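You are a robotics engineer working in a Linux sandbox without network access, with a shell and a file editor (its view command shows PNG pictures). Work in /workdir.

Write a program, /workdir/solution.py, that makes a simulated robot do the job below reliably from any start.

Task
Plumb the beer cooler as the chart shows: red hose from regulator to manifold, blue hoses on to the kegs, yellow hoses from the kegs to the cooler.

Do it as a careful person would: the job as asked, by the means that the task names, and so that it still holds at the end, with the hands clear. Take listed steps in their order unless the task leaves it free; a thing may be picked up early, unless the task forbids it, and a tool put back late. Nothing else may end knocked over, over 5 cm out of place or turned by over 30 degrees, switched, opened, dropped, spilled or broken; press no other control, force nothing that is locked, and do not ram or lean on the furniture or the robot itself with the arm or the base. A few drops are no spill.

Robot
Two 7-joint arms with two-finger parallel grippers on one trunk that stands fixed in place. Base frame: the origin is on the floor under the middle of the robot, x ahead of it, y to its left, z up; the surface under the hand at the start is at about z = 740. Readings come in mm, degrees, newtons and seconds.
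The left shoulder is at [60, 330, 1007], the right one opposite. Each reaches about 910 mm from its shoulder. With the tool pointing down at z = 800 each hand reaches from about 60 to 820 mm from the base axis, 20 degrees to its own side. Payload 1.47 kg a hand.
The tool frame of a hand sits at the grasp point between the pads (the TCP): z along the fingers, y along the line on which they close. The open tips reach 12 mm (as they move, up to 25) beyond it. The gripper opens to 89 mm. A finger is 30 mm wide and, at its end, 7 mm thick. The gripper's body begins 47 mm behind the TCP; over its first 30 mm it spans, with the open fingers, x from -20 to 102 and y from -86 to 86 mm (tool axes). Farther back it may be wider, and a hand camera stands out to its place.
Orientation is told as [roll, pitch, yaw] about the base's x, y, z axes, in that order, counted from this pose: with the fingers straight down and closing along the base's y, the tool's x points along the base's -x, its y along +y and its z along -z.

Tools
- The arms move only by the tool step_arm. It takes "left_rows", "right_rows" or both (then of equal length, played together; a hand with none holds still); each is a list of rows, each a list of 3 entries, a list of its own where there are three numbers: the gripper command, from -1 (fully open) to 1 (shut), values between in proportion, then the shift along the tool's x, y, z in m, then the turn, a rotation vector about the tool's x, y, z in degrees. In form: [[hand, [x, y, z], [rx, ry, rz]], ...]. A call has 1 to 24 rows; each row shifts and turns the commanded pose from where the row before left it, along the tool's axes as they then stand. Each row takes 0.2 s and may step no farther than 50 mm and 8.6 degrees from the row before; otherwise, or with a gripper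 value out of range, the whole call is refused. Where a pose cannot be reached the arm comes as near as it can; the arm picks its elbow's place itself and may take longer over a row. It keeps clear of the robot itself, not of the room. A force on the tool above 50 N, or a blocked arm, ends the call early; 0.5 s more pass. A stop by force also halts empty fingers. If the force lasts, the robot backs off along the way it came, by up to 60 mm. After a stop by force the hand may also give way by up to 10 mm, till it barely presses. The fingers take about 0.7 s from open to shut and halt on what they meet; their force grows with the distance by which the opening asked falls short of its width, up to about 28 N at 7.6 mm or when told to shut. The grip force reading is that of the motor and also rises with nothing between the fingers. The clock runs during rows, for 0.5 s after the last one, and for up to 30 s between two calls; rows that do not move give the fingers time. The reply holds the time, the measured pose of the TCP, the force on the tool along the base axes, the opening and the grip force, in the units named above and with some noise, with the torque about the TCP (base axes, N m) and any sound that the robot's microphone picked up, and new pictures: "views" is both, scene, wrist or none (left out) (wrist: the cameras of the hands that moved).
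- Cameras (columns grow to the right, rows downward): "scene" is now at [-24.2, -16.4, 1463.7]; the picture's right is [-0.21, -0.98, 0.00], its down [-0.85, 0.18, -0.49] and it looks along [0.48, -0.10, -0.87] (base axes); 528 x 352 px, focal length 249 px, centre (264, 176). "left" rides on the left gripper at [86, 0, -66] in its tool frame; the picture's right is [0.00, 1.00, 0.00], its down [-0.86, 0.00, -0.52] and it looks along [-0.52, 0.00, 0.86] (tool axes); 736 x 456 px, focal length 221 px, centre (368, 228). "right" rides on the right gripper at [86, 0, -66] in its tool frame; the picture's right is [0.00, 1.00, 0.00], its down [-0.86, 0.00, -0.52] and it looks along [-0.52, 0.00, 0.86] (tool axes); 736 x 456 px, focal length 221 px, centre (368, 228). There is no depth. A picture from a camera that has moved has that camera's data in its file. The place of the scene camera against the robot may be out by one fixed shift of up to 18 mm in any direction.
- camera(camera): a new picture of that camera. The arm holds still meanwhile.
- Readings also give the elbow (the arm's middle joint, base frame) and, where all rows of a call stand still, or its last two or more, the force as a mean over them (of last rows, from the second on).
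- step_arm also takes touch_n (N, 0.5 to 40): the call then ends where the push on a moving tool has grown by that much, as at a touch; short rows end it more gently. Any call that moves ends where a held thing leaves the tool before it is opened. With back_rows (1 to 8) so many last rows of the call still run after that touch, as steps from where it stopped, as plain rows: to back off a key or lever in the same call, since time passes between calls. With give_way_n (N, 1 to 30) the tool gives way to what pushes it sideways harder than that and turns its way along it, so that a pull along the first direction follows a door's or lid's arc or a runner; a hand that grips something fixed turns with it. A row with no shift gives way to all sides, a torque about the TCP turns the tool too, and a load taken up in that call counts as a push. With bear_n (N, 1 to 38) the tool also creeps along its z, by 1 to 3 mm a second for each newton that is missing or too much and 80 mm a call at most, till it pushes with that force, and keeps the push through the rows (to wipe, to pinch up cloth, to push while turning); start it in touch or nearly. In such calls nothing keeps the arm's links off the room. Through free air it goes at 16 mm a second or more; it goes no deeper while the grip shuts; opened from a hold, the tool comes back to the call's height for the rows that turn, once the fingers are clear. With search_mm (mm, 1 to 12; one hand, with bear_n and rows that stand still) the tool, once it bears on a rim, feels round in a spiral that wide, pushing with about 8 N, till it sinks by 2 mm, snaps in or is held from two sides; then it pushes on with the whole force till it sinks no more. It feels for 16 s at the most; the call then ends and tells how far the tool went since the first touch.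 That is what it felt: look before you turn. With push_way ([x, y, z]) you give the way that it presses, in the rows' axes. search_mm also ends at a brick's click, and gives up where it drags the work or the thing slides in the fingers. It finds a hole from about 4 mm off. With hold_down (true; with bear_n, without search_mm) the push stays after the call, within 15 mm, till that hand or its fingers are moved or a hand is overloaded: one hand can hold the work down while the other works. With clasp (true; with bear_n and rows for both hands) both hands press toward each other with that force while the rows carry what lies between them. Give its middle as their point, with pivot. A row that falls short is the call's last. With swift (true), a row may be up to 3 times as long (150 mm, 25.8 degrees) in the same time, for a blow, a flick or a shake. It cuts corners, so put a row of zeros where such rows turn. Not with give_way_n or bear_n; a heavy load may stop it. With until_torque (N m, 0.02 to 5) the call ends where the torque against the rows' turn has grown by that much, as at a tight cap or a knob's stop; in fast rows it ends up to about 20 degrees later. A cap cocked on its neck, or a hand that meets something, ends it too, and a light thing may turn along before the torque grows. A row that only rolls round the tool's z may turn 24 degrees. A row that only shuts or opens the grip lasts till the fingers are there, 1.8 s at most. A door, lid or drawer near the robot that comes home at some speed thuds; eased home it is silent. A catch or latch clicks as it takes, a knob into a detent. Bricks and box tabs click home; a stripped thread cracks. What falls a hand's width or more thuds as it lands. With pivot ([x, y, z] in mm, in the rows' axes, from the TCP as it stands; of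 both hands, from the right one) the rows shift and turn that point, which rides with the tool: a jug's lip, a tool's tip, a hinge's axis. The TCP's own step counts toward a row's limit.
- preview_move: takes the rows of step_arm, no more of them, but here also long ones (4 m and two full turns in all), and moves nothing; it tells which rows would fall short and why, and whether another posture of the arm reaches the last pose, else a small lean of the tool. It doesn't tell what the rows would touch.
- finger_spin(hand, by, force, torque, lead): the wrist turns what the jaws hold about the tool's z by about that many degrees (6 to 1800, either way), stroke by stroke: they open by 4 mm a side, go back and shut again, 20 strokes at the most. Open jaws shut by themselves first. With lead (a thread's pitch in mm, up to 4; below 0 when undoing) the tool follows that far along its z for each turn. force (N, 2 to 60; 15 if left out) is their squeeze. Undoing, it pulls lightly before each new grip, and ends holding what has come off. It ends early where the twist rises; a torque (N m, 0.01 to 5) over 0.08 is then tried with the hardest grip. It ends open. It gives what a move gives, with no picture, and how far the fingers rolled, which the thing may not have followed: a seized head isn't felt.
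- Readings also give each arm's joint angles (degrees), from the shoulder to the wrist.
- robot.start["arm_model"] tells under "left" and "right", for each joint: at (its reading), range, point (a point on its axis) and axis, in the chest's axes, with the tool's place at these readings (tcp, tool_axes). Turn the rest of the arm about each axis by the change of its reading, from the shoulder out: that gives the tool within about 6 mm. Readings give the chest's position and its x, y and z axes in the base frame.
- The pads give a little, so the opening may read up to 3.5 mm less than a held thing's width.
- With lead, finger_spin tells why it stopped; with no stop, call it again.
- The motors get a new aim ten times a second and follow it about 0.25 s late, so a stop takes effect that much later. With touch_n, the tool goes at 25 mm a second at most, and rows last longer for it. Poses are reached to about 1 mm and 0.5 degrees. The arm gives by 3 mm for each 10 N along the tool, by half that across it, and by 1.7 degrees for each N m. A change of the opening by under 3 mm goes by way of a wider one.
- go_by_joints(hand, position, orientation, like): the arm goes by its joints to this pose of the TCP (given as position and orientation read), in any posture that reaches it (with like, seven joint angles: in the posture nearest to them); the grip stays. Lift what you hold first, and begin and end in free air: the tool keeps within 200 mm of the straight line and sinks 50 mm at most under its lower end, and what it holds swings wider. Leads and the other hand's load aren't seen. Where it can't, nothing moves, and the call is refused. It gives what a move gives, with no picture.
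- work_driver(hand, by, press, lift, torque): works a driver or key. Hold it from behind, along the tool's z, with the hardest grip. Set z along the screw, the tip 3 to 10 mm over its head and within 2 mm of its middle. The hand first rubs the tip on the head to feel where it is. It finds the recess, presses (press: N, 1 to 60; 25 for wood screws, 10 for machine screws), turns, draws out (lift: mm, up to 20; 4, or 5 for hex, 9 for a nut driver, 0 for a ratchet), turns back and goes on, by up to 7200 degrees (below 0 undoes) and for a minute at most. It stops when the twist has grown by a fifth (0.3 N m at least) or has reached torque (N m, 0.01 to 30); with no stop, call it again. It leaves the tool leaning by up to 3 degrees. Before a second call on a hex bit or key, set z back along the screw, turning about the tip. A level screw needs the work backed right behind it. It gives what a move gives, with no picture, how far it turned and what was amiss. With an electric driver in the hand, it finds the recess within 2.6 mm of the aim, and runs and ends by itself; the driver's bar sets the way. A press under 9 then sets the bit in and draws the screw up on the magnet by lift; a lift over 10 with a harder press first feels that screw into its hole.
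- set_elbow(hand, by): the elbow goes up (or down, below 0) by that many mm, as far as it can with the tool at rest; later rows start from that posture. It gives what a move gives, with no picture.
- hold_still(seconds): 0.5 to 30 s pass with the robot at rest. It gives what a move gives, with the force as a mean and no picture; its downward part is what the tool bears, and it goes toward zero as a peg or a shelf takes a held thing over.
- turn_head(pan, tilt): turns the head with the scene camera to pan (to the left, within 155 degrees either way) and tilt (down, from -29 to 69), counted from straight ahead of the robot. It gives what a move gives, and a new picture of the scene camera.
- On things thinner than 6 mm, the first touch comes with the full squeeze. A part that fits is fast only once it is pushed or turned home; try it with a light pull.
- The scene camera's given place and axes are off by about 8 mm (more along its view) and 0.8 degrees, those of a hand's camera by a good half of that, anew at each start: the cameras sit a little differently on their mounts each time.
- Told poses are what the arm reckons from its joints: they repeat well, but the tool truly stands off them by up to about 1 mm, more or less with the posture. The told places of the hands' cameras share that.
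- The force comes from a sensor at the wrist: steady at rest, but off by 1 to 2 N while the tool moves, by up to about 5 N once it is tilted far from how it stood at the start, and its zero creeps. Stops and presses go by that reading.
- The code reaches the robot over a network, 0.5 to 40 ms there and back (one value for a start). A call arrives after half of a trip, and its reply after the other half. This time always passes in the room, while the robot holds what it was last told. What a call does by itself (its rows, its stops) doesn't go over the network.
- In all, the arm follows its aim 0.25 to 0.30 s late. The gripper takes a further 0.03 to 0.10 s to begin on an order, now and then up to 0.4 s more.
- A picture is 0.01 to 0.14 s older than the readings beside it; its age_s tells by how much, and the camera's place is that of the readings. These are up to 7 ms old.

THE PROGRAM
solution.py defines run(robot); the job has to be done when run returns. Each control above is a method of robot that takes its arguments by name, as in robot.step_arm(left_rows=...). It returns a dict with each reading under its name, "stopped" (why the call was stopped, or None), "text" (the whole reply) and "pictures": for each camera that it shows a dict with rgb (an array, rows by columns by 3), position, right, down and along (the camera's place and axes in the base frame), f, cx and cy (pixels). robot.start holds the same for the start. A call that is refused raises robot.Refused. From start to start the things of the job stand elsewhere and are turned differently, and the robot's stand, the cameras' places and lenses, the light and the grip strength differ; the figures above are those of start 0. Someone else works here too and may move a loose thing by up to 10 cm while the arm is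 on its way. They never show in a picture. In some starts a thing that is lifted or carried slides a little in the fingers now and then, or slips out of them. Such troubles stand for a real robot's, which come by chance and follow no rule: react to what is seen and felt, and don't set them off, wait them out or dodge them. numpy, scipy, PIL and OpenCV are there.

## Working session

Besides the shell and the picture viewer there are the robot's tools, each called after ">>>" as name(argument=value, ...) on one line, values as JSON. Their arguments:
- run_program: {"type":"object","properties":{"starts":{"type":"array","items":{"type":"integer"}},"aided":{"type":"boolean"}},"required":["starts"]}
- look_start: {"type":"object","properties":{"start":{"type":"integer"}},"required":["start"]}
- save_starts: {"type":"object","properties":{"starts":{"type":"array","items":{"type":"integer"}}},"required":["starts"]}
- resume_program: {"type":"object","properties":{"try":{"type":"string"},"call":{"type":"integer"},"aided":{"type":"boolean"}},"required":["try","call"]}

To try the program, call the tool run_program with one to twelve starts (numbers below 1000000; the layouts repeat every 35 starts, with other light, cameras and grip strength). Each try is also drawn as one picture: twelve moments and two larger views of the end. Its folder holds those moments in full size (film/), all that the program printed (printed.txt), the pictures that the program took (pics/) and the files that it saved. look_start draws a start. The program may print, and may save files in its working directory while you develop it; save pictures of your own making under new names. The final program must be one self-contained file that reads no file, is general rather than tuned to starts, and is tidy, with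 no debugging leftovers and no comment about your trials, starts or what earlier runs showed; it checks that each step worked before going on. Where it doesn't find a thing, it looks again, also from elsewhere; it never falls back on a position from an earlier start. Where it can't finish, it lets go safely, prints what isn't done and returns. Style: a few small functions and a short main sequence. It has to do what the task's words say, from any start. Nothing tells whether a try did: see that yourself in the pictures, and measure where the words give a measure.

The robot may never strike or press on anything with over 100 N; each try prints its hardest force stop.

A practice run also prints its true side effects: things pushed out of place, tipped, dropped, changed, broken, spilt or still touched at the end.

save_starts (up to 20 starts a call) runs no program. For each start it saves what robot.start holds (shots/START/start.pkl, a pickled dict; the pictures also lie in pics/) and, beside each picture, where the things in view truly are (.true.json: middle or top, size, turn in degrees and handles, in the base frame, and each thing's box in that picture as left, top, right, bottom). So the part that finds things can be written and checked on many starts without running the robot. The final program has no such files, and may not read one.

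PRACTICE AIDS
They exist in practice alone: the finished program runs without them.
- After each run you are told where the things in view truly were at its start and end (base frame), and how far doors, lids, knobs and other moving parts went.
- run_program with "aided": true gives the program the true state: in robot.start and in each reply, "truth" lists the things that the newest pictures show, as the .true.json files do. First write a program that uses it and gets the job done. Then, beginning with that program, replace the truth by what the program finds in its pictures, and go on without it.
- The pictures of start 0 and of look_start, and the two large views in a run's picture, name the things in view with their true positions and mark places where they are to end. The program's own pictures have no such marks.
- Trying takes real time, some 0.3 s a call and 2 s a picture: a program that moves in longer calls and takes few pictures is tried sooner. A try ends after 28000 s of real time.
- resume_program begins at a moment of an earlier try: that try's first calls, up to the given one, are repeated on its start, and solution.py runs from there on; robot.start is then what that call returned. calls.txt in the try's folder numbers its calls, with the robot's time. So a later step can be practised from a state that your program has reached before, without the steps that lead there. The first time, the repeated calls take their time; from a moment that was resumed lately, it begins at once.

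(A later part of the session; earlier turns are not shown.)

```bash
cd /workdir && cat p3_hand.py
```

```text
# ---------------------------------------------------------------- the arms

class Trouble(Exception):
    """A step did not work."""


class Hand:
    """One arm with its gripper and its camera."""

    def __init__(self, robot, side):
        self.robot, self.side, self.sign = robot, side, 1 if side == "left" else -1
        self.frame = self.mount = self.aim = np.eye(4)
        self.opening, self.sounds = 0, ""
        self.read(robot.start)

    def read(self, reply):
        self.pose = self.frame @ tool(reply[self.side + "_position"], reply[self.side + "_orientation"])
        self.gap, self.force = reply[self.side + "_finger_gap"], np.array(reply[self.side + "_wrist_force"])
        self.last_joint, self.stopped = reply[self.side + "_joint angles"][6], reply.get("stopped")
        self.pictures = reply.get("pictures")
        self.sounds += reply.get("heard") or ""
        astray = apart(self.aim, self.pose) > 2 or norm(turn_between(self.aim, self.pose)) > 1
        self.aim = blend(self.aim, self.pose, 1 if self.stopped or astray else .3)

    def reframe(self, frame, mount):
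        self.aim, self.pose = (frame @ inv(self.frame) @ old for old in (self.aim, self.pose))
        self.frame, self.mount = frame, mount

    def rows(self, poses):
        return [[1 - self.opening / 44.5, (place_of(inv(a) @ b) / 1000).tolist(), turn_between(a, b).tolist()]
                for a, b in itertools.pairwise(poses)]

    def play(self, poses, **options):
        rows, self.aim = self.rows([self.aim] + poses), poses[-1]
        self.read(self.robot.step_arm(**{self.side + "_rows": rows}, **options))

    def move(self, *goals, step=45, **options):
        """Goes through the poses on straight lines, or raises Trouble."""
        while goals:
            poses = [blend(a, b, share) for a, b in itertools.pairwise((self.aim, *goals))
                     for share in np.linspace(0, 1, strides(a, b, step) + 1)[1:]]
            poses, goals = poses[:24], poses[24:]
            self.play(poses, **options)
            if self.stopped or strides(self.pose, poses[-1], 15) > 2:
                raise Trouble(self.stopped or "the arm fell short")

    def grip(self, opening):
        self.opening = opening
        self.play([self.aim])

    def from_shoulder(self, at):
        return (place_of(at) - transform(self.frame, (60, 330 * self.sign, 0)))[:2]

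    def azimuth(self, at):
        return bearing(self.from_shoulder(at))

    def stretch(self, at):
        return norm(self.from_shoulder(at))

    def wrist(self, at, near):
        """About what the arm's last joint reads at a tool pose."""
        return wrap(self.sign * (bearing(at[:3, 0]) - self.azimuth(at)), near)

    def way(self, goal):
        """Poses that lead up, across and down to the goal, turning within the wrist's range."""
        up, over = raised(self.aim, SAFE_HEIGHT), raised(goal, SAFE_HEIGHT)
        wrist = self.wrist(up, self.last_joint)
        spin = (self.sign * (self.wrist(over, np.clip(wrist / 4, -15, 15)) - wrist)
                + self.azimuth(over) - self.azimuth(up))
        unspun, shares = spun(over, -spin), np.linspace(0, 1, int(abs(spin) / 120) + 2)
        return [spun(blend(up, unspun, share), share * spin) for share in shares] + [goal]

    def travel(self, goal):
        self.move(*self.way(goal))

    def reaches(self, poses):
        """Whether the arm can go through the poses without twisting itself up."""
        wrist = self.last_joint
        for passed in poses:
            wrist = self.wrist(passed, wrist)
            if abs(wrist) > 212:
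                return False
        rows = self.rows([self.aim] + poses)
        return "fall short" not in self.robot.preview_move(**{self.side + "_rows": rows})["text"]

    def picture(self):
        self.play([self.aim], views="wrist")
        return self.pictures[self.side]

    def look(self):
        return View(self.picture(), self.frame, self.mount, self.gap)

    def park(self):
        """Goes out of the other arm's way, with the elbow outward."""
        place, turn = [290, 480 * self.sign, 1030], [0, 0, 180]
        if apart(self.pose, self.frame @ tool(place)) > 10:
            self.move(raised(self.aim, SAFE_HEIGHT))
            with suppress(Trouble):
                self.travel(self.frame @ tool(place, turn))
            with suppress(self.robot.Refused):
                self.read(self.robot.go_by_joints(hand=self.side, position=place, orientation=turn,
                                                  like=[54, -79, -43, 136, -46, 112, 24]))
        self.opening = 0
```

```bash
cd /workdir && sed -n 1,330p p4_act.py
```

```text
# ---------------------------------------------------------------- looking round

# Where the left hand looks at the sockets from, as [x, y, z, roll, pitch, yaw]; the right one mirrors it.
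OUTLOOKS = ((-110, 80, 190, 0, -25, 0), (-120, 60, 240, 0, -20, -20), (-130, 160, 160, 25, -25, 10),
            (-130, 260, 160, 0, -15, 20), (-140, 200, 160, 0, -15, 50), (-140, 130, 180, 0, 0, 100))


def inspect_equipment(hands, offset):
    """Looks at the sockets with each hand in turn: the equipment's frame and the cameras' mounts."""
    shots = []
    for index, hand in enumerate(hands):
        hands[1 - index].park()
        hand.park()
        hand.travel(pose(offset) @ tool((330, 100 * hand.sign, 1020)))
        shots.append((index, hand.picture()))
        rig = rough_rig([picture for _, picture in shots[:1] + shots[-1:]])
        for outlook in np.multiply(OUTLOOKS, (1, hand.sign, 1, hand.sign, 1, hand.sign)):
            hand.move(pose(rig[:3] + offset, (0, 0, rig[3])) @ tool(outlook[:3], outlook[3:]))
            shots.append((index, hand.picture()))
        hand.move(shifted(hand.aim, z=100))
    return fit_rig(shots, rig)


def locate_equipment(hands):
    """Finds the equipment, if need be from several places, and makes its frame that of the hands."""
    for offset in ((0, 0, 0), (-20, 40, 30), (0, -40, 50)):
        with suppress(Trouble):
            frame, mounts = inspect_equipment(hands, offset)
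            for hand, mount in zip(hands, mounts):
                hand.reframe(frame, mount)
            return
    raise Trouble("the equipment was not found")


def survey(hands, colour, failures):
    """Four views from above of where the hoses of this colour lie; after a failure, from other places."""
    offset = RANDOM.uniform(-70, 70) if failures else 0
    for hand in hands:
        hand.park()
    hand, middle, views = hands[colour == "yellow"], {"red": 180, "blue": 70, "yellow": -210}[colour], []
    for x, y, pitch in ((-70, 80, 0), (-195, 130, 15), (-195, -60, 15), (-70, -130, 0)):
        hand.travel(tool((x, middle + offset + y * hand.sign, SAFE_HEIGHT), (0, pitch, 180)))
        views.append(hand.look())
    return views


def pairings(items):
    if not items:
        yield []
    for other in items[1:]:
        for rest in pairings([item for item in items[1:] if item != other]):
            yield [(items[0], other)] + rest


# A plug (None if it is hidden), the socket that it belongs in and the path of its hose.
Job = namedtuple("Job", "plug socket path")


class Scene:
    """What a survey shows of the hoses of one colour."""

    def __init__(self, views, colour, snapped):
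        self.views, self.colour = views, colour
        clouds = {name: hose_cloud(views, name) for name in CHART}
        self.seated = [socket for socket in sockets_of(colour) if socket in snapped and self.holds(socket)]
        self.empty = [socket for socket in sockets_of(colour) if socket not in self.seated]
        self.loose = find_plugs(views, colour, clouds[colour], [*map(home_pose, self.seated)])
        barrels = [np.insert(core(plug), 3, BARREL_RADIUS, axis=1) for plug in self.loose]
        self.cloud = np.vstack([*clouds.values(), *barrels])
        self.under_red = clouds["blue"][(clouds["blue"][:, 2] < 20) & (colour == "red"), :3]
        self.solids = [*FIXTURES.values()] + [
            (*transform(home_pose(socket), [(TAIL, 0, 0), (0, 0, 0)]), BARREL_RADIUS)
            for socket in snapped if socket not in self.empty]

    def holds(self, socket):
        """Whether a plug is seen to sit home in the socket."""
        plug = fit_plug(self.views, self.colour, home_pose(socket), spread=(5, .5, .2, 1, 1))
        note(' holds', socket, inv(home_pose(socket)) @ plug, misfit(self.views, self.colour, [plug], excess=0))
        return (misfit(self.views, self.colour, [plug], excess=0)[0] < .4
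                and home_pose(socket)[0, 3] - plug[0, 3] < 3.5)

    def pairs(self, doubt):
        """The hoses as (end, other end, path); an end is a socket, a loose plug or None if hidden."""
        plugs, count = [*map(home_pose, self.seated), *self.loose], len(sockets_of(self.colour))
        ends = self.seated + self.loose + [None] * count
        halves = [trace(self.views, self.colour, plug) for plug in plugs]
        costs, paths = defaultdict(lambda: 45), {}
        for i, j in itertools.combinations(range(len(plugs)), 2):
            cost, paths[i, j] = join(halves[i], halves[j])
            if j < len(self.seated):
                likely = PARTNER[ends[i]] == ends[j]
            else:
                likely = apart(plugs[i], plugs[j]) < 55 and plugs[i][:3, 0] @ plugs[j][:3, 0] > .9
            costs[i, j] = min(cost, 60) - 8 * likely
        options = sorted((sum(costs[pair] for pair in pairs), pairs) for pairs in pairings([*range(count)]))
        note(' costs', {p: round(c) for p, c in costs.items()}, options[0][1])
        if len(self.seated) % 2 and options[1:] and options[1][0] - options[0][0] < doubt:
            raise Trouble("the hoses cannot be told apart")
        return [(ends[i], ends[j], paths[i, j] if costs[i, j] < 45 else trace(self.views, self.colour, plugs[i], .85)[0][0])
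                for i, j in options[0][1] if i < len(plugs)]

    def jobs(self, doubt, favoured):
        """For each unfinished hose its possible next jobs: a begun hose first, then that nearest a place."""
        free = [line[0] for line in CHART[self.colour] if {*line} <= {*self.empty}]
        begun, fresh = [], []
        for end, other, path in self.pairs(doubt):
            if not isinstance(end, str) and free:
                fresh.append([Job(end, free[0], path), Job(other, free[0], path[::-1])])
            elif isinstance(end, str) and not isinstance(other, str) and PARTNER[end] in self.empty:
                begun.append([Job(other, PARTNER[end], path[::-1])])
        return begun + sorted(fresh, key=lambda jobs: norm(jobs[0].path - favoured, axis=1).min())

    def other_than(self, path):
        """The cloud without this stretch of hose and the plugs at its ends."""
        ends = [path[end] + np.outer(range(8), path[end] - path[before]) for end, before in ((0, 1), (-1, -2))]
        return self.cloud[~near(self.cloud, np.vstack([path, *ends]), 9)]

    def clear_of_solids(self, at, opening):
        points = np.vstack([lattice(solid, 7) for solid in gripper_solids(opening)])
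        return distance_to(self.solids, transform(at, points)).min() > 2

    def room(self, grasp):
        """The distance to other hoses: from the fingertips, and from the parts that could hook one."""
        own = (near(self.cloud, grasp.job.path[max(0, grasp.index - 6):grasp.index + 7], 7)
               | near(self.cloud, core(grasp.target), grasp.width / 2 + 2))
        local = transform(inv(grasp.target @ grasp.hold), self.cloud[~own, :3])
        room = distance_to(gripper_solids(grasp.opening), local) - self.cloud[~own, 3]
        return room[local[:, 2] > 0].min(initial=20), np.sort([*room[local[:, 2] < -25], 20, 20, 20])[2]


def near(cloud, points, reach):
    """Which of the cloud's points are near any of the points; heights count less, as they are less sure."""
    return cdist(cloud[:, :3], points, w=(1, 1, .25)).min(1, initial=np.inf) < reach


# ---------------------------------------------------------------- choosing a grasp

# The target is the plug (index 0) or a piece of its path; hold is the tool's pose in the target's frame.
Grasp = namedtuple("Grasp", "job target width hold opening index")


def plug_grasps(job):
    holds = [pose((x, 0, 0), (roll, pitch, 0)) @ tool((0, 0, height), (0, 0, flip)) for flip in (180, 0)
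             for x, roll, pitch, height in ((-7, 0, 0, 18.5), (-8, 0, -15, 21.5), (-7, 14, 0, 21.5), (-7, -14, 0, 21.5))]
    return [Grasp(job, job.plug, 2 * BARREL_RADIUS, hold, opening, 0)
            for hold in holds for opening in (28, 22) if job.plug is not None]


def hose_grasps(scene, job):
    grasps = []
    for i in range(4, len(job.path) // 2 + 1):
        piece, rest = job.path[i - 2:i + 3], np.delete(job.path, np.s_[max(0, i - 6):i + 7], axis=0)
        shown = np.mean([view.support(scene.colour, piece) for view in scene.views])
        level = abs(piece[0, 2] - piece[-1, 2]) < 12 and -3 < piece[2, 2] < 60
        straight = norm(job.path[i - 4] - 2 * job.path[i] + job.path[i + 4]) < 11
        if shown > .8 and level and straight and cdist(piece[:, :2], rest[:, :2]).min() > 11:
            spot = raised(upright(piece.mean(0), (piece[0] - piece[-1]) * (1, 1, 0)), HOSE_RADIUS)
            holds = [tool((0, 0, FINGERTIP - min(spot[2, 3], 9)), (0, 0, flip)) for flip in (180, 0)]
            grasps += [Grasp(job, spot, 2 * HOSE_RADIUS, hold, opening, i) for hold in holds for opening in (20, 12)]
    return grasps


def uncurled(job):
    """Whether the hose will bend toward its other socket. Plugged in against its bend, it curls."""
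    bend = np.cross(job.path, np.roll(job.path, -1, 0))[:, 2].sum()
    return bend * (SOCKETS[job.socket][1] - SOCKETS[PARTNER[job.socket]][1]) > 0


def hover(grasp):
    """The tool pose from which the target is looked at closely."""
    return grasp.target @ grasp.hold @ pose((-15, 0, -70))


def ranked(scene, grasps, misses, squeeze, index=0):
    """The grasps that have room, the best first, favouring those near the index."""
    scored = []
    for grasp in grasps:
        low, high = scene.room(grasp)
        missed = sum(apart(miss, grasp.target) < 15 for miss in misses)
        score = (min(low, 4) + min(high, 15) / 8 + grasp.opening / 8 + 4 * (uncurled(grasp.job) and not grasp.index) + grasp.hold[0, 0] / 2
                 - 8 * norm(grasp.hold[:2, 2]) - abs(grasp.index - index) / 4 - 3 * missed)
        if low > -squeeze and high > 4 and missed < 2:
            scored.append((score, grasp, low, high))
    for score, grasp, low, high in sorted(scored, key=lambda entry: -entry[0]):
        if all(scene.clear_of_solids(at, grasp.opening) for at in (grasp.target @ grasp.hold, hover(grasp))):
            note('  option', grasp.target @ grasp.hold, grasp.opening, low, high, score)
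            yield grasp


def seat(grasp):
    """The tool's pose when the held plug is home."""
    roll = np.degrees(np.arcsin(grasp.hold[1, 2]))
    return home_pose(grasp.job.socket) @ pose(turn=(-roll, 0, 0)) @ grasp.hold


def way_out(at):
    """Poses that lift what is held at this tool pose, first drawing it back if it is at a socket."""
    at_socket = any(norm(place_of(at) - np.add(place, (-25, 0, 18))) < 15 for place in SOCKETS.values())
    free = shifted(at, x=-25 * at_socket)
    return [free, free @ pose((0, 0, -30))]


def way_to_socket(scene, grasp):
    """Poses from the grasp to a place before the socket, round the equipment and over the hoses.

    A hose's first plug goes high, so that the bend swings clear of what lies on the table.
    """
    poses, goal = way_out(grasp.target @ grasp.hold), shifted(seat(grasp), x=-45, z=35)
    ends = [shifted(end, x=min(0, -115 - end[0, 3])) for end in (poses[-1], goal)]
    passed = cdist(scene.cloud[:, :2], np.linspace(ends[0][:2, 3], ends[1][:2, 3], 20)).min(1) < 50
    top = scene.cloud[passed, 2].max(initial=135 * (PARTNER[grasp.job.socket] in scene.empty))
    return [*poses, ends[0], *(raised(end, top + 45) for end in ends), ends[1], goal]


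def elbow_room(points, cloud, enough=40):
    """How far the points are from the cloud on the table's plane; a raised hose needs a wider berth."""
    gaps = cdist(points.reshape(-1, 3)[:, :2], cloud[:, :2]) - (cloud[:, 2] - 25).clip(0, 45)
    return gaps.min(1, initial=enough).reshape(points.shape[:-1])


def outside(points, margin=0):
    """How far the points are outside the open middle of the table."""
    return distance_to([((TABLE_EDGE + 80, -350, -999), (-110, 400, 999), margin)], points).clip(0)


def way_aside(scene, grasp):
    """Poses that swing the held leg of a hose so that its plug comes to lie in the open."""
    path, at = grasp.job.path, grasp.target @ grasp.hold
    leg = path[:len(path) // 2]
    others = scene.other_than(leg)
    moves = [pose((x, y, 0)) @ turned(np.eye(4), (0, 0, yaw), leg[-1])
             for x, y, yaw in RANDOM.normal(size=(3000, 3)) * (60, 60, 30)]
    marks = np.array([4 * leg[0] - 3 * leg[1], place_of(at), transform(at, (85, 0, 0)), leg[-1]])
    plug, grip, camera, bend = moved = np.stack([transform(move, marks) for move in moves], 1)
    shifts = norm(moved - marks[:, None], axis=2)
    stretch = (norm(bend - path[-1], axis=1) - norm(leg[-1] - path[-1])).clip(0)
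    score = (elbow_room(plug, others) + elbow_room(plug - bend + leg[-1], path[-20:]) + elbow_room(grip, others) / 2
             + elbow_room(camera, others[others[:, 2] > 60], 0)
             - outside(plug) - outside(grip, 30) - outside(camera, 80) - outside(bend, 70) / 2
             + shifts[1].clip(0, 45) - (.06, 0, .03, .15) @ shifts - stretch * (PARTNER[grasp.job.socket] in scene.seated))
    return [raised(moves[score.argmax()] @ at, at[2, 3] + 30)]


def way_clear(scene, grasp):
    """Poses that lift a hose until it hangs free, and trail it back onto the table clear of the others."""
    path, side = grasp.job.path, np.sign(SOCKETS[grasp.job.socket][1])
    leg = HOSE_LENGTH[scene.colour] - 6 * grasp.index - 40
    across = transform(inv(grasp.target), path[-grasp.index])[1].clip(-40, 40)
    outline = np.linspace([(-50, 0, 0), (-50, across, 0)], [(leg, 0, 0), (leg, across, 0)], 12).reshape(-1, 3)
    draws = RANDOM.uniform((TABLE_EDGE, leg - 70, -30), (-80, 430, 30), (1000, 3))
    spots = [pose((x, side * y, 0), (0, 0, yaw - 90 * side)) for x, y, yaw in draws]
    laid = np.array([transform(spot, outline) for spot in spots])
    room = elbow_room(laid, scene.other_than(path)[::3], 50)
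    score = (room.min(1) + room.mean(1) + room[:, -6:].min(1) - abs(draws[:, 2]) / 5
             - 3 * outside(laid[:, -6:], 10).max(1) - 3 * outside(laid, 70).max(1)
             - 3 * (TABLE_EDGE + 90 - laid[..., 0].min(1)).clip(0))
    lying = shifted(grasp.target, x=grasp.target[0, 3].clip(-200, -130) - grasp.target[0, 3])
    stops = [(grasp.target, 0, .15), (lying, .1, .5), (lying, .2, 1.45)]
    stops += [(spots[score.argmax()], *stop) for stop in ((1, 1.45), (.9, .9), (.45, .7), (.15, .35), (0, .1))]
    return [spot @ pose((leg * ahead, 0, leg * up)) @ grasp.hold for spot, ahead, up in stops]


def able_hand(hands, grasp, way):
    """A hand that can make the grasp and go on along the way, or None."""
    stops = [grasp.target @ grasp.hold, *way]
    for hand in sorted(hands, key=lambda hand: max(map(hand.stretch, stops))):
        if all(180 < hand.stretch(stop) < 700 for stop in stops):
            hands[hand is hands[0]].park()
            if hand.reaches(hand.way(stops[0]) + way):
                return hand
    return None


def crossings(scene, hoses, jobs):
    """Where along its path a hose crosses the other of its colour, or the red one runs under a blue."""
    others = np.vstack([scene.under_red] + [other[0].path for other in hoses if other is not jobs])
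    return [np.flatnonzero((cdist(job.path[:, :2], others[:, :2]) < 3.5).any(1)) for job in jobs]


def lifts(scene, hoses, misses, squeeze, first):
    """Yields (action, grasp, way) for lifting a hose near its bend.

    A hose that crosses between the grip and the bend may stay hooked, which only a first lift risks.
    """
    middle, safe, risky = HOSE_LENGTH[scene.colour] // 12, [], []
    for jobs in hoses:
        for job, crossed in zip(jobs, crossings(scene, hoses, jobs)):
            grasps = [grasp for grasp in hose_grasps(scene, job) if grasp.index > middle - 25]
            safe += [grasp for grasp in grasps if grasp.index > crossed[crossed < middle + 2].max(initial=0)]
            risky += grasps * first
    for grasps in (safe, risky):
        for grasp in ranked(scene, grasps, misses, squeeze, middle - 8):
            yield draw_out, grasp, way_clear(scene, grasp)


def choices(scene, misses, failures, uppermost):
    """Yields (action, grasp, way) for what could be done next, the most useful first."""
    hoses = scene.jobs(6 - 2 * failures, uppermost)

    def best(grasps):
        return ranked(scene, grasps, misses, 1 + failures)

    for jobs in hoses[:1 + failures // 2]:
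        grasps = [grasp for job in jobs for grasp in plug_grasps(job)]
        for grasp in best(grasps):
            yield plug_in, grasp, way_to_socket(scene, grasp) + [seat(grasp)]
        for grasp in best(grasps + [grasp for job in jobs for grasp in hose_grasps(scene, job)]):
            yield lay_aside, grasp, way_aside(scene, grasp)


def plan(hands, scene, options):
    """The first of the options that is clear of the equipment and that a hand can do, with that hand."""
    for action, grasp, way in itertools.islice(options, 60):
        if all(scene.clear_of_solids(at, 28) for at in way) and (hand := able_hand(hands, grasp, way)):
            return hand, action, grasp, way
    raise Trouble("no plug can be taken")


# ---------------------------------------------------------------- handling a plug

def sight_plug(view, scene, plug):
    """The plug's pose by a close look, which also tells whether it has been moved."""
    others = beside(plug, scene.loose)
    seen = fit_plug([view], scene.colour, plug, others, spread=(10, 10, .2, 1, 30))
    note('close', misfit([view], scene.colour, [seen], others), misfit([view], scene.colour, [seen], excess=0), 'moved', inv(plug) @ seen)
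    if misfit([view], scene.colour, [seen], excess=0)[0] > .35 or apart(seen, plug) > 8:
        raise Trouble("the plug is no longer there")
    return seen if misfit([view], scene.colour, [seen], others)[0] < .25 else plug
```

```bash
cd /workdir && sed -n 331,800p p4_act.py
```

```text
def sight_hose(view, scene, spot):
    """The pose of a piece of hose by a close look, which also tells whether it has been moved."""
    strip = np.array([(x, y, 0) for x in range(-12, 13, 3) for y in (-3, -1.5, 0, 1.5, 3)])
    guesses = [spot @ pose((0, y, 0), (0, 0, yaw)) for y in np.arange(-5, 5.1, .5) for yaw in range(-16, 17, 4)]
    shown = view.sample(view.tint[scene.colour], np.array([transform(guess, strip) for guess in guesses])).mean(1)
    note('close', shown.max(), 'moved', inv(spot) @ guesses[shown.argmax()])
    if shown.max() < .5:
        raise Trouble("the hose is no longer there")
    return guesses[shown.argmax()]


def feel(hand, *goals, force=6):
    """Goes through the poses until it meets resistance, and tells how far from the last it ended."""
    with suppress(Trouble):
        hand.move(*goals, step=5, touch_n=force)
    return apart(hand.pose, goals[-1])


def check_held(hand, grasp):
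    if not grasp.width - 4 < hand.gap < 2 * BARREL_RADIUS + 2:
        raise Trouble("the fingers do not hold it")


def pick(hand, scene, grasp):
    hand.travel(hover(grasp))
    sight = sight_plug if grasp.target is grasp.job.plug else sight_hose
    at = sight(hand.look(), scene, grasp.target) @ grasp.hold
    hand.move(at @ pose((0, 0, -26)), touch_n=10)
    hand.grip(grasp.opening)
    if feel(hand, at) > 3.5:
        raise Trouble("something is under the fingers")
    hand.grip(0)
    check_held(hand, grasp)


def push(hand, poses, **options):
    hand.play(poses, bear_n=20, push_way=hand.aim[0, :3].tolist(), **options)


def insert(hand, colour, grasp):
    """Pushes the held plug into its socket until it snaps, rocking it if it sticks."""
    check_held(hand, grasp)
    view, mouth, home = hand.look(), SOCKETS[grasp.job.socket], home_pose(grasp.job.socket)
    plug = fit_plug([view], colour, view.tool @ inv(seat(grasp)) @ home, spread=(5, .3, 1, 2, .3))
    goal = home @ inv(plug) @ view.tool
    note('in hand', misfit([view], colour, [plug]), inv(home) @ seat(grasp) @ inv(view.tool) @ plug)
    if apart(goal, seat(grasp)) > 6:
        raise Trouble("the plug sits badly in the fingers")
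    hand.move(turned(shifted(goal, x=BARREL_FRONT - TIP - 5), (0, -2, 0), mouth), touch_n=10)
    hand.sounds = ""
    push(hand, [hand.aim] * 4, search_mm=6)
    for turn in ((0, -5, 0), (0, 0, 4), (0, 10, 0)):
        if "snap" not in hand.sounds:
            check_held(hand, grasp)
            note('wiggle', turn, inv(goal) @ hand.pose)
            push(hand, [turned(hand.aim, np.multiply(turn, np.sin(phase)), mouth)
                        for phase in np.linspace(0, 2 * np.pi, 17)])
    note('depth', place_of(hand.pose) - place_of(goal))
    if "snap" not in hand.sounds:
        hand.move(shifted(hand.aim, x=-40), step=10)
        raise Trouble("the plug did not snap in")


def set_down(hand):
    feel(hand, shifted(hand.aim, z=FINGERTIP + 3 - hand.aim[2, 3]))


def lay_aside(hand, scene, grasp, way):
    """Swings what the hand holds aside, as far as the hose allows."""
    lift = way_out(hand.aim)
    feel(hand, *lift, raised(way[-1], lift[-1][2, 3]), force=8)
    set_down(hand)


def draw_out(hand, scene, grasp, way):
    """Draws the held hose out from among the others, unless it is caught, and lays it down."""
    try:
        hand.move(*way[:3], step=5, touch_n=8)
        check_held(hand, grasp)
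        hand.move(*way[3:], step=15)
    finally:
        set_down(hand)


def plug_in(hand, scene, grasp, way):
    """Takes the held plug to its socket and pushes it home, or else puts it back on the table."""
    try:
        hand.move(*way[:-1], step=25)
        insert(hand, scene.colour, grasp)
    except Trouble:
        if hand.gap > 2:
            lay_aside(hand, scene, grasp, way_aside(scene, grasp))
        raise


def let_go(hand, opening):
    """Opens the fingers and rises, backing out from under a hose that catches on the camera."""
    hand.grip(opening)
    if feel(hand, hand.aim @ pose((0, 0, -60)), force=8) > 10:
        feel(hand, hand.aim @ pose((0, 0, 10)), hand.aim @ pose((-100, 0, 10)), force=8)
    hand.move(raised(hand.aim, SAFE_HEIGHT))


def carry_out(scene, hand, action, grasp, way):
    """Makes the grasp and does the action. The hand ends empty whatever happens."""
    try:
        pick(hand, scene, grasp)
        action(hand, scene, grasp, way)
    finally:
        let_go(hand, max(grasp.opening, grasp.width + 12))


def untangle(hands, colour):
    """Lifts a hose of this colour free if it crosses another, with which it may be woven.

    Returns a place near the hose that is best plugged first: the uppermost, or else the hindmost.
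    """
    misses, places = [], [(999, 0, 0)]
    for attempt in range(4):
        try:
            scene = Scene(survey(hands, colour, attempt), colour, set())
            hoses, first = scene.jobs(0, places[-1]), len(places) == 1
            if not any(len(crossings(scene, hoses, jobs)[0]) for jobs in hoses):
                break
            hand, action, grasp, way = plan(hands, scene, lifts(scene, hoses, misses, 1 + attempt, first))
            misses.append(grasp.target)
            carry_out(scene, hand, action, grasp, way)
            places.append(place_of(way[-1]) * (1, 1, 0))
            if not first:
                break
        except Trouble as trouble:
            note("!! TROUBLE", colour, trouble)
    return places[-1]


def connect(hands, colour, snapped, uppermost):
    """Plugs in hoses of one colour until all their plugs are seen to be home.

    Returns whether they were so at the first look.
    """
    misses, failures = [], 0
    for attempt in range(8 + 5 * len(sockets_of(colour))):
        try:
            scene = Scene(survey(hands, colour, failures), colour, snapped)
            if not scene.empty:
                return attempt == 0
            hand, action, grasp, way = plan(hands, scene, choices(scene, misses, failures, uppermost))
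            misses.append(grasp.target)
            carry_out(scene, hand, action, grasp, way)
            if action is plug_in:
                snapped.add(grasp.job.socket)
                misses, failures = [], 0
        except Trouble as trouble:
            note("!! TROUBLE", colour, trouble)
            failures += 1
            if failures > 7:
                break
    raise Trouble(f"the {colour} plugs could not all be put home")


def run(robot):
    hands, snapped = [Hand(robot, "left"), Hand(robot, "right")], set()
    try:
        locate_equipment(hands)
        uppermost = {colour: untangle(hands, colour) for colour in reversed(CHART)}
        for _ in range(4):
            if all([connect(hands, colour, snapped, uppermost[colour]) for colour in CHART]):
                break
        print("All five hoses are plugged in as the chart shows.")
    except (Trouble, robot.Refused) as trouble:
        print(f"Not finished: {trouble}. Never plugged:", [name for name in SOCKETS if name not in snapped])
    for hand in hands:
        with suppress(Trouble, robot.Refused):
            hand.park()
```

```bash
cd /workdir && cat p2_vision.py
```

```text
# ---------------------------------------------------------------- pictures

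TOOL_IN_CAMERA = inv(np.array([[0, -.856, -.517, 86.4], [1, 0, 0, 0],
                               [0, -.517, .856, -66.4], [0, 0, 0, 1]]))


def tints(rgb):
    """How much each pixel has of each colour, from 0 to 1, whatever the light and the blur."""
    image = rgb.astype(np.float32)
    light = image.min(axis=2)
    r, g, b = np.moveaxis(image / np.median(image[light >= np.quantile(light, .7)], axis=0), 2, 0)
    hues = {"red": r - g - 1.5 * (g - b).clip(0), "blue": np.minimum(b - r, 2.5 * (b - g)),
            "yellow": np.minimum(r, g) - b - (r - 1.4 * g + .4 * b).clip(0),
            "orange": np.minimum(1.2 * (r - 1.3 * g), 3 * (g - b)), "green": np.minimum(g - r, 4 * (g - b))}
    maps = {}
    for name, hue in hues.items():
        tint = cv2.morphologyEx(hue / (np.max([r, g, b], 0) + .25).clip(.8) - .08, cv2.MORPH_CLOSE, np.ones((3, 3)))
        maps[name] = (1.25 * tint / cv2.dilate(tint, np.ones((7, 7))).clip(.25) - .1).clip(0, 1)
    return maps


class Camera:
    """A hand camera at the moment of a picture, with its mounting error taken out."""

    def __init__(self, picture, frame=np.eye(4), mount=np.eye(4)):
        told = np.eye(4)
        told[:3] = np.column_stack([picture[k] for k in ("right", "down", "along", "position")])
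        self.picture, self.tool = picture, frame @ told @ TOOL_IN_CAMERA
        self.place, self.inward = place_of(frame @ told @ mount), inv(frame @ told @ mount)

    def pixel_size(self, points):
        return transform(self.inward, points)[..., 2] / self.picture["f"]

    def pixels(self, points):
        local = transform(self.inward, points)
        centre = np.array([self.picture["cx"], self.picture["cy"]]) - .5
        return local[..., :2] / local[..., 2:].clip(1) * self.picture["f"] + centre

    def rays(self, columns, rows):
        local = [columns + .5 - self.picture["cx"], rows + .5 - self.picture["cy"],
                 np.full(len(rows), self.picture["f"])]
        return np.column_stack(local) @ self.inward[:3, :3]

    def sample(self, image, points, outside=0):
        """The image's values where the points appear in it."""
        pixels = self.pixels(points).clip(-9, 9999).astype(np.float32)
        values = cv2.remap(image, pixels.reshape(-1, *pixels.shape[-2:]), None, cv2.INTER_LINEAR,
                           borderValue=outside)
        return values.reshape(pixels.shape[:-1])

    def uncovered(self, solids, frame=np.eye(4)):
        """A mask that is 0 where the solids appear and 1 elsewhere."""
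        mask = np.ones(self.picture["rgb"].shape[:2], np.float32)
        for low, high, radius in solids:
            ring = [radius * pose(turn=(0, 0, yaw))[:3, 0] for yaw in range(0, 360, 20)]
            points = (lattice((low, high, 0))[:, None] + ring).reshape(-1, 3)
            outline = self.pixels(transform(frame, points)).round().astype(np.int32)
            cv2.fillConvexPoly(mask, cv2.convexHull(outline), 0)
        return cv2.erode(mask, np.ones((3, 3)))


class View(Camera):
    """A picture with, for each hose colour, where it shows and where it could be told."""

    def __init__(self, picture, frame, mount, gap):
        super().__init__(picture, frame, mount)
        self.tint = tints(picture["rgb"])
        free = self.uncovered(gripper_solids(gap)[:8], self.tool)
        free[int(self.pixels(transform(self.tool, (20, 0, -47)))[1]):] = 0
        alike = {"red": ["keg 2"], "blue": [], "yellow": ["keg 1", "regulator"]}
        self.known, self.unhidden, self.shown = {}, {}, {}
        for colour, names in alike.items():
            other = np.max([self.tint[name] for name in CHART if name != colour], 0)
            shown = np.maximum(np.tanh(2.5 * cv2.GaussianBlur(self.tint[colour], (0, 0), 1)), .6 * other)
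            self.known[colour] = free * self.uncovered([FIXTURES[name] for name in names])
            self.unhidden[colour] = self.known[colour] * (1 - other)
            self.shown[colour] = .75 + self.known[colour] * (shown - .75)
        self.open = self.uncovered([solid for name, solid in FIXTURES.items() if name != "chart"])

    def support(self, colour, points):
        """Near 1 where a hose of this colour shows at the points, near 0 where none can be."""
        hidden = (points[..., 0] > -5) * (1 - self.sample(self.open, points))
        return np.maximum(self.sample(self.shown[colour], points, .75), .7 * hidden)


# ---------------------------------------------------------------- finding the equipment

def dark_spots(rgb):
    """High near small round dark spots, such as the sockets."""
    grey, best = np.log(rgb.max(axis=2).astype(np.float32) + 15), 0
    for size in (1.5, 2.5, 4):
        smooth = cv2.GaussianBlur(grey, (0, 0), size)
        xx, yy, xy = (cv2.Sobel(smooth, -1, *d) * size ** 2 / 4 for d in ((2, 0), (0, 2), (1, 1)))
        best = np.maximum(best, (xx + yy) / 2 - np.hypot((xx - yy) / 2, xy))
    return cv2.GaussianBlur(cv2.dilate((5 * best).clip(0, 1), np.ones((7, 7))), (0, 0), 2)


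def rough_rig(pictures):
    """The equipment's [x, y, z, yaw] in the base frame."""
    marks = {"spots": list(SOCKETS.values()),
             "yellow": [(12, y, z) for y in (-42, 42) for z in (60, 90)] + [(10, 350, 76)],
             "orange": [(12, y, z) for y in (-212, -128) for z in (60, 90)],
             "green": [(50, y, z) for y in (-450, -300) for z in (110, 190)]}
    places = np.stack(np.meshgrid(np.arange(350., 800, 4), np.arange(-300., 300, 4)), -1)
    places = np.insert(places, 2, TABLE_HEIGHT, axis=2).reshape(-1, 1, 3)
    seen = [(Camera(p), dict(tints(p["rgb"]), spots=dark_spots(p["rgb"]))) for p in pictures]
    best, rig = 1.2, None
    for yaw in np.arange(-12, 12.1, 1.5):
        score = sum(camera.sample(maps[name], places + transform(pose(turn=(0, 0, yaw)), points)).mean(1)
                    for camera, maps in seen for name, points in marks.items()) / len(seen)
        if score.max() > best:
            best, rig = score.max(), np.append(places[score.argmax(), 0], yaw)
    if rig is None:
        raise Trouble("the equipment is not in sight")
    return rig


def find_hole(camera, socket, reach):
    """The pixel of the hole within reach mm of where the socket is expected, or None."""
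    def face(half):
        z, y = np.mgrid[-3 * half:3 * half + 1, -3 * half:3 * half + 1] / 3
        return np.stack([0 * y, y, z], -1)
    disc = cv2.GaussianBlur((norm(face(8), axis=-1) > 3.6).astype(np.float32), (0, 0), 2.5)
    patch = camera.sample(camera.picture["rgb"].mean(2, np.float32), face(reach + 8) + socket)
    match = cv2.matchTemplate(patch, disc, cv2.TM_CCOEFF_NORMED)
    if patch.std() < 2 or match[2:-2, 2:-2].max() < max(.8, match.max()):
        return None
    peak = (match - match.max() + .03).clip(0)
    return camera.pixels(socket + np.tensordot(peak, face(reach)) / peak.sum())


def fit_rig(shots, rig):
    """Fits the equipment's place and both camera mounts to the holes in (hand index, picture).

    Returns the base's pose in the equipment's frame and the mounts.
    """
    def unpack(v):
        return inv(pose(v[:3], (0, 0, v[3]))), [pose(m[:3], m[3:]) for m in v[4:].reshape(2, 6)]

    def cameras(v):
        frame, mounts = unpack(v)
        return [Camera(picture, frame, mounts[hand]) for hand, picture in shots]

    def errors(v):
        expected = [camera.pixels(sockets) for camera in cameras(v)]
        return np.concatenate([expected[i][j] - pixel for i, j, pixel in holes] + [.3 * (v - start) / spread])

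    sockets = np.array(list(SOCKETS.values()), float)
    values = start = np.append(rig, np.zeros(12))
    spread = np.array([20, 20, .5, 3] + 2 * [6, 6, 6, .5, .5, .5])
    for reach in (18, 10, 5):
        holes = [(i, j, pixel) for i, camera in enumerate(cameras(values))
                 for j, socket in enumerate(sockets)
                 if (pixel := find_hole(camera, socket, reach)) is not None]
        values = least_squares(errors, values, loss="soft_l1", f_scale=.5).x
    misses = norm(errors(values)[:2 * len(holes)].reshape(-1, 2), axis=1)
    good = [(shots[i][0], j) for (i, j, _), miss in zip(holes, misses) if miss < 1]
    enough = all(sum(hand == side for hand, _ in good) >= 15 for side in (0, 1))
    if not enough or len({j for _, j in good}) < len(sockets):
        raise Trouble("the sockets are not all in sight")
    return unpack(values)


# ---------------------------------------------------------------- finding hoses and plugs

def hose_cloud(views, colour):
    """Points [x, y, z, radius] along the middle of all that has this colour in the views."""
    widths = [cv2.distanceTransform(np.uint8(view.tint[colour] > .5), cv2.DIST_L2, 5) for view in views]
    heights, found = np.arange(3., 215, 2), []
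    for view, width in zip(views, widths):
        ridge = (width > 1) & (width > cv2.dilate(width, np.ones((3, 3))) - .3)
        rows, columns = np.nonzero(ridge * view.known[colour])
        _, spaced = np.unique(rows // 3 * 999 + columns // 3, return_index=True)
        rays = view.rays(columns[spaced], rows[spaced])
        rays = rays[unit(rays)[:, 2] < -.3]
        if not len(rays):
            continue
        points = view.place + rays[:, None] * ((heights - view.place[2]) / rays[:, 2:])[..., None]
        radii = np.array([v.sample(w, points) * v.pixel_size(points) for v, w in zip(views, widths)])
        known = np.array([v.sample(v.known[colour], points) > .9 for v in views])
        agreed = np.where(known, (radii / radii[views.index(view)].clip(2)).clip(0, 1), .7)
        score = (agreed.mean(0) + agreed.min(0)) / 2 - .1 * (heights / 20).clip(0, 1)
        score[(known.sum(0) < 2) | (points[..., 0] > 120)] = 0
        best = np.arange(len(rays)), score.argmax(1)
        radius = (np.sort(np.where(known, radii, np.inf), 0)[1] - .7).clip(HOSE_RADIUS, BARREL_RADIUS)
        found.append(np.column_stack([points[best], radius[best]])[score[best] > .5])
    cloud = np.vstack(found + [np.empty((0, 4))])
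    cloud = cloud[(distance_to(FIXTURES.values(), cloud[:, :3]) > 2) & (cloud[:, 0] > TABLE_EDGE - 30)]
    return cloud[cKDTree(cloud[:, :3]).query_ball_point(cloud[:, :3], 6, return_length=True) >= 3]


def draw_plugs(view, plugs, rays):
    """For each plug pose, the colour that it would show along the rays, and its surroundings."""
    centre, axis = plugs[:, None, :3, 3] - view.place, plugs[:, None, :3, 0]
    cosine = (axis * rays).sum(-1).clip(-.99, .99)
    sine = np.sqrt(1 - cosine ** 2)
    across = abs((np.cross(centre, axis) * rays).sum(-1)) / sine
    along = (cosine * (centre * rays).sum(-1) - (centre * axis).sum(-1)) / sine ** 2
    blur = 1 + 2 * view.pixel_size(centre + view.place).clip(0)

    def cover(back, front, radius):
        ends = (np.minimum(along - back, front - along) * sine
                + np.sqrt((radius ** 2 - across ** 2).clip(0)) * abs(cosine))
        return (ends / blur + .5).clip(0, 1) * ((radius - across) / blur + .5).clip(0, 1)

    hose, collar = cover(TAIL - 25, TAIL, HOSE_RADIUS), cover(TAIL, BARREL_BACK, 5)
    barrel, pin = cover(BARREL_BACK, BARREL_FRONT, BARREL_RADIUS), cover(BARREL_FRONT, TIP, 3)
    from_front = (barrel + (1 - barrel) * hose * (1 - collar)) * (1 - pin)
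    from_behind = hose + (1 - hose) * barrel * (1 - collar)
    return (np.where(cosine < 0, from_front, from_behind),
            np.maximum(cover(TAIL - 22, TIP, 7), cover(BARREL_BACK - 5, BARREL_FRONT + 5, 12)))


def plug_rays(view, plugs):
    """For each plug pose, rays from the camera that cover it evenly."""
    along, across = np.mgrid[-48:31:1.5, -12:12.1:1.5].reshape(2, -1, 1)
    centre, axis = plugs[:, None, :3, 3] - view.place, plugs[:, None, :3, 0]
    return unit(centre + along * axis + across * unit(np.cross(centre, axis)))


def compare(view, colour, plugs, rays, others=()):
    """The colour drawn less the colour seen along the rays, and how much each ray counts."""
    drawing, weight = draw_plugs(view, plugs, rays)
    for other in others:
        drawing = 1 - (1 - drawing) * (1 - draw_plugs(view, other.reshape(-1, 4, 4), rays)[0])
    points = view.place + 100 * rays
    return drawing - view.sample(view.tint[colour], points), weight * view.sample(view.unhidden[colour], points)


def misfit(views, colour, plugs, others=(), excess=1):
    """For each pose, near 0 if the views show a plug there and about 1 if they show nothing.

    With excess 0, more of the colour beside the plug is not held against it.
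    """
    plugs = np.array(plugs)
    errors, weights = np.concatenate([compare(view, colour, plugs, plug_rays(view, plugs), others)
                                      for view in views], -1)
    return (2.5 * (weights * errors.clip(-excess) ** 2).sum(1) + 20) / (weights.sum(1) + 20)


def fit_plug(views, colour, guess, others=(), spread=(20, 20, 20, 10, 60)):
    """The plug pose that matches the views, near the guess by [x, y, z, pitch, yaw] of spread."""
    values, steps = np.zeros(5), np.diag([.3, .3, .3, 1, 1])
    for _ in range(12):
        trials = np.vstack([values, values + steps])
        plugs = np.array([guess @ pose(v[:3], (0, *v[3:])) for v in trials])
        errors, weights = np.concatenate([compare(view, colour, plugs, plug_rays(view, plugs[:1]), others)
                                          for view in views], -1)
        sunk = (BARREL_RADIUS - plugs[:, 2, 3:] - plugs[:, 2, :1] * (BARREL_BACK, BARREL_FRONT)).clip(0)
        now, *nudged = np.hstack([errors * np.sqrt(weights[0]), trials / spread, sunk])
        change = np.linalg.lstsq((nudged - now).T / steps.diagonal(), -now, rcond=None)[0]
        values += change
        if norm(change / steps.diagonal()) < .15:
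            break
    return guess @ pose(values[:3], (0, *values[3:]))


def upright(place, axis):
    """The pose without roll whose x lies along the axis."""
    return pose(place, (0, -np.degrees(np.arcsin(unit(axis)[2])), bearing(axis)))


def home_pose(socket):
    return pose(np.subtract(SOCKETS[socket], (BARREL_FRONT, 0, 0)))


def core(plug):
    """Points along the axis of a plug's barrel."""
    return transform(plug, [(x, 0, 0) for x in range(-12, 13, 4)])


def overlap(plug, others):
    return any(cdist(core(plug), core(other)).min() < 10 for other in others)


def fit_group(views, colour, plugs):
    """Fits one plug, or two that touch: the misfit of the worse one and their poses."""
    for _ in range(len(plugs) ** 2):
        plugs = [*plugs[1:], fit_plug(views, colour, plugs[0], plugs[1:])]
    error = misfit(views, colour, plugs, [np.array(plugs[::-1])] if plugs[1:] else []).max()
    return error + overlap(plugs[0], plugs[1:]), plugs


def plug_candidates(views, colour, cloud):
    """Single plugs fitted at the thick places of the cloud, and pairs where one fits poorly."""
    turns = np.array([pose(turn=(0, pitch, yaw)) for pitch in (0, -30, 30, 60) for yaw in range(0, 360, 24)])
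    seeds, fits = [], []
    for point in sorted(cloud[cloud[:, 3] > 5.3], key=lambda point: -point[3]):
        if len(seeds) < 24 and all(norm(point[:3] - seed) > 8 for seed in seeds):
            seeds.append(point[:3])
    for seed in seeds:
        guesses = pose(seed) @ turns
        fits.append(fit_group(views, colour, [guesses[misfit(views, colour, guesses).argmin()]]))
        if .16 < fits[-1][0] < .6:
            twins = np.array([guesses @ pose((0, side * BARREL_RADIUS, 0)) for side in (-1, 1)])
            fits += [fit_group(views, colour, twins[:, i])
                     for i in misfit(views, colour, twins[0], twins[1:]).argsort()[:4]]
    return [plug for error, plugs in sorted(fits, key=lambda fit: fit[0]) if error < .36 for plug in plugs]


def find_plugs(views, colour, cloud, seated):
    """The poses of the plugs of this colour other than the seated ones, the clearest first."""
    plugs = list(seated)
    for plug in plug_candidates(views, colour, cloud):
        if len(plugs) < len(sockets_of(colour)) and not overlap(plug, plugs):
            plugs.append(plug)
    for i in range(len(seated), len(plugs)):
        others = beside(plugs[i], plugs)
        ways = [fit_plug(views, colour, plugs[i] @ pose(turn=(0, 0, yaw)), others) for yaw in (0, 180)]
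        costs = 60 * misfit(views, colour, ways, others) + [trace(views, colour, way)[1][0] for way in ways]
        plugs[i] = settled(ways[costs.argmin()])
    return plugs[len(seated):]


def settled(plug):
    """The plug's pose without roll, and flat on the table if it nearly is."""
    flat = plug[2, 3] + abs(plug[2, 0]) * BARREL_FRONT < BARREL_RADIUS + 2.2
    return upright((*plug[:2, 3], BARREL_RADIUS if flat else plug[2, 3]), plug[:3, 0] * (1, 1, not flat))


def beside(plug, plugs):
    return [other for other in plugs if 5 < apart(plug, other) < 60]


def sockets_of(colour):
    return [socket for line in CHART[colour] for socket in line]


def trace(views, colour, plug, share=.5):
    """Follows a share of the hose from a plug by beam search: the paths, best first, and their costs.

    The hose may bend sharply only near its middle.
    """
    step, length = 6, HOSE_LENGTH[colour]
    paths, costs = transform(plug, [[(TAIL + step, 0, 0), (TAIL, 0, 0)]]), np.zeros(1)
    for gone in np.arange(0, share * length, step):
        heading = unit(paths[:, -1] - paths[:, -2])[:, None]
        options = unit(heading + RANDOM.normal(size=(len(paths), 16, 3)) * np.linspace(0, .35, 16)[:, None])
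        points = paths[:, -1:] + step * options
        gaps = 1 - np.array([view.support(colour, points) for view in views])
        bends = np.interp(abs(gone - length / 2), (30, 80), (1, 5)) * np.square(options - heading).sum(-1)
        sunk = .1 * (HOSE_RADIUS - points[..., 2]).clip(0, 3)
        total = (costs[:, None] + gaps.mean(0) + gaps.max(0) ** 2 + bends + sunk).ravel()
        cells = ((points + 9 * options) // 3 @ (1, 1e3, 1e6) + points // 6 @ (1e9, 1e11, 1e13)).ravel()
        order = total.argsort()
        keep = order[np.sort(np.unique(cells[order], return_index=True)[1])[:1000]]
        paths = np.concatenate([paths[keep // 16], points.reshape(-1, 1, 3)[keep]], 1)
        costs = total[keep]
    return paths, costs


def join(half, other):
    """The cost and the path of the best hose that two traced halves make."""
    (paths, costs), (other_paths, other_costs) = half, other
    total = (costs[:, None] + other_costs + cdist(paths[:, -1], other_paths[:, -1]) / 6
             + cdist(paths[:, -1] - paths[:, -2], other_paths[:, -2] - other_paths[:, -1]) / 3)
    i, j = np.unravel_index(total.argmin(), total.shape)
    return total[i, j], np.vstack([paths[i], other_paths[j, -2::-1]])
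```

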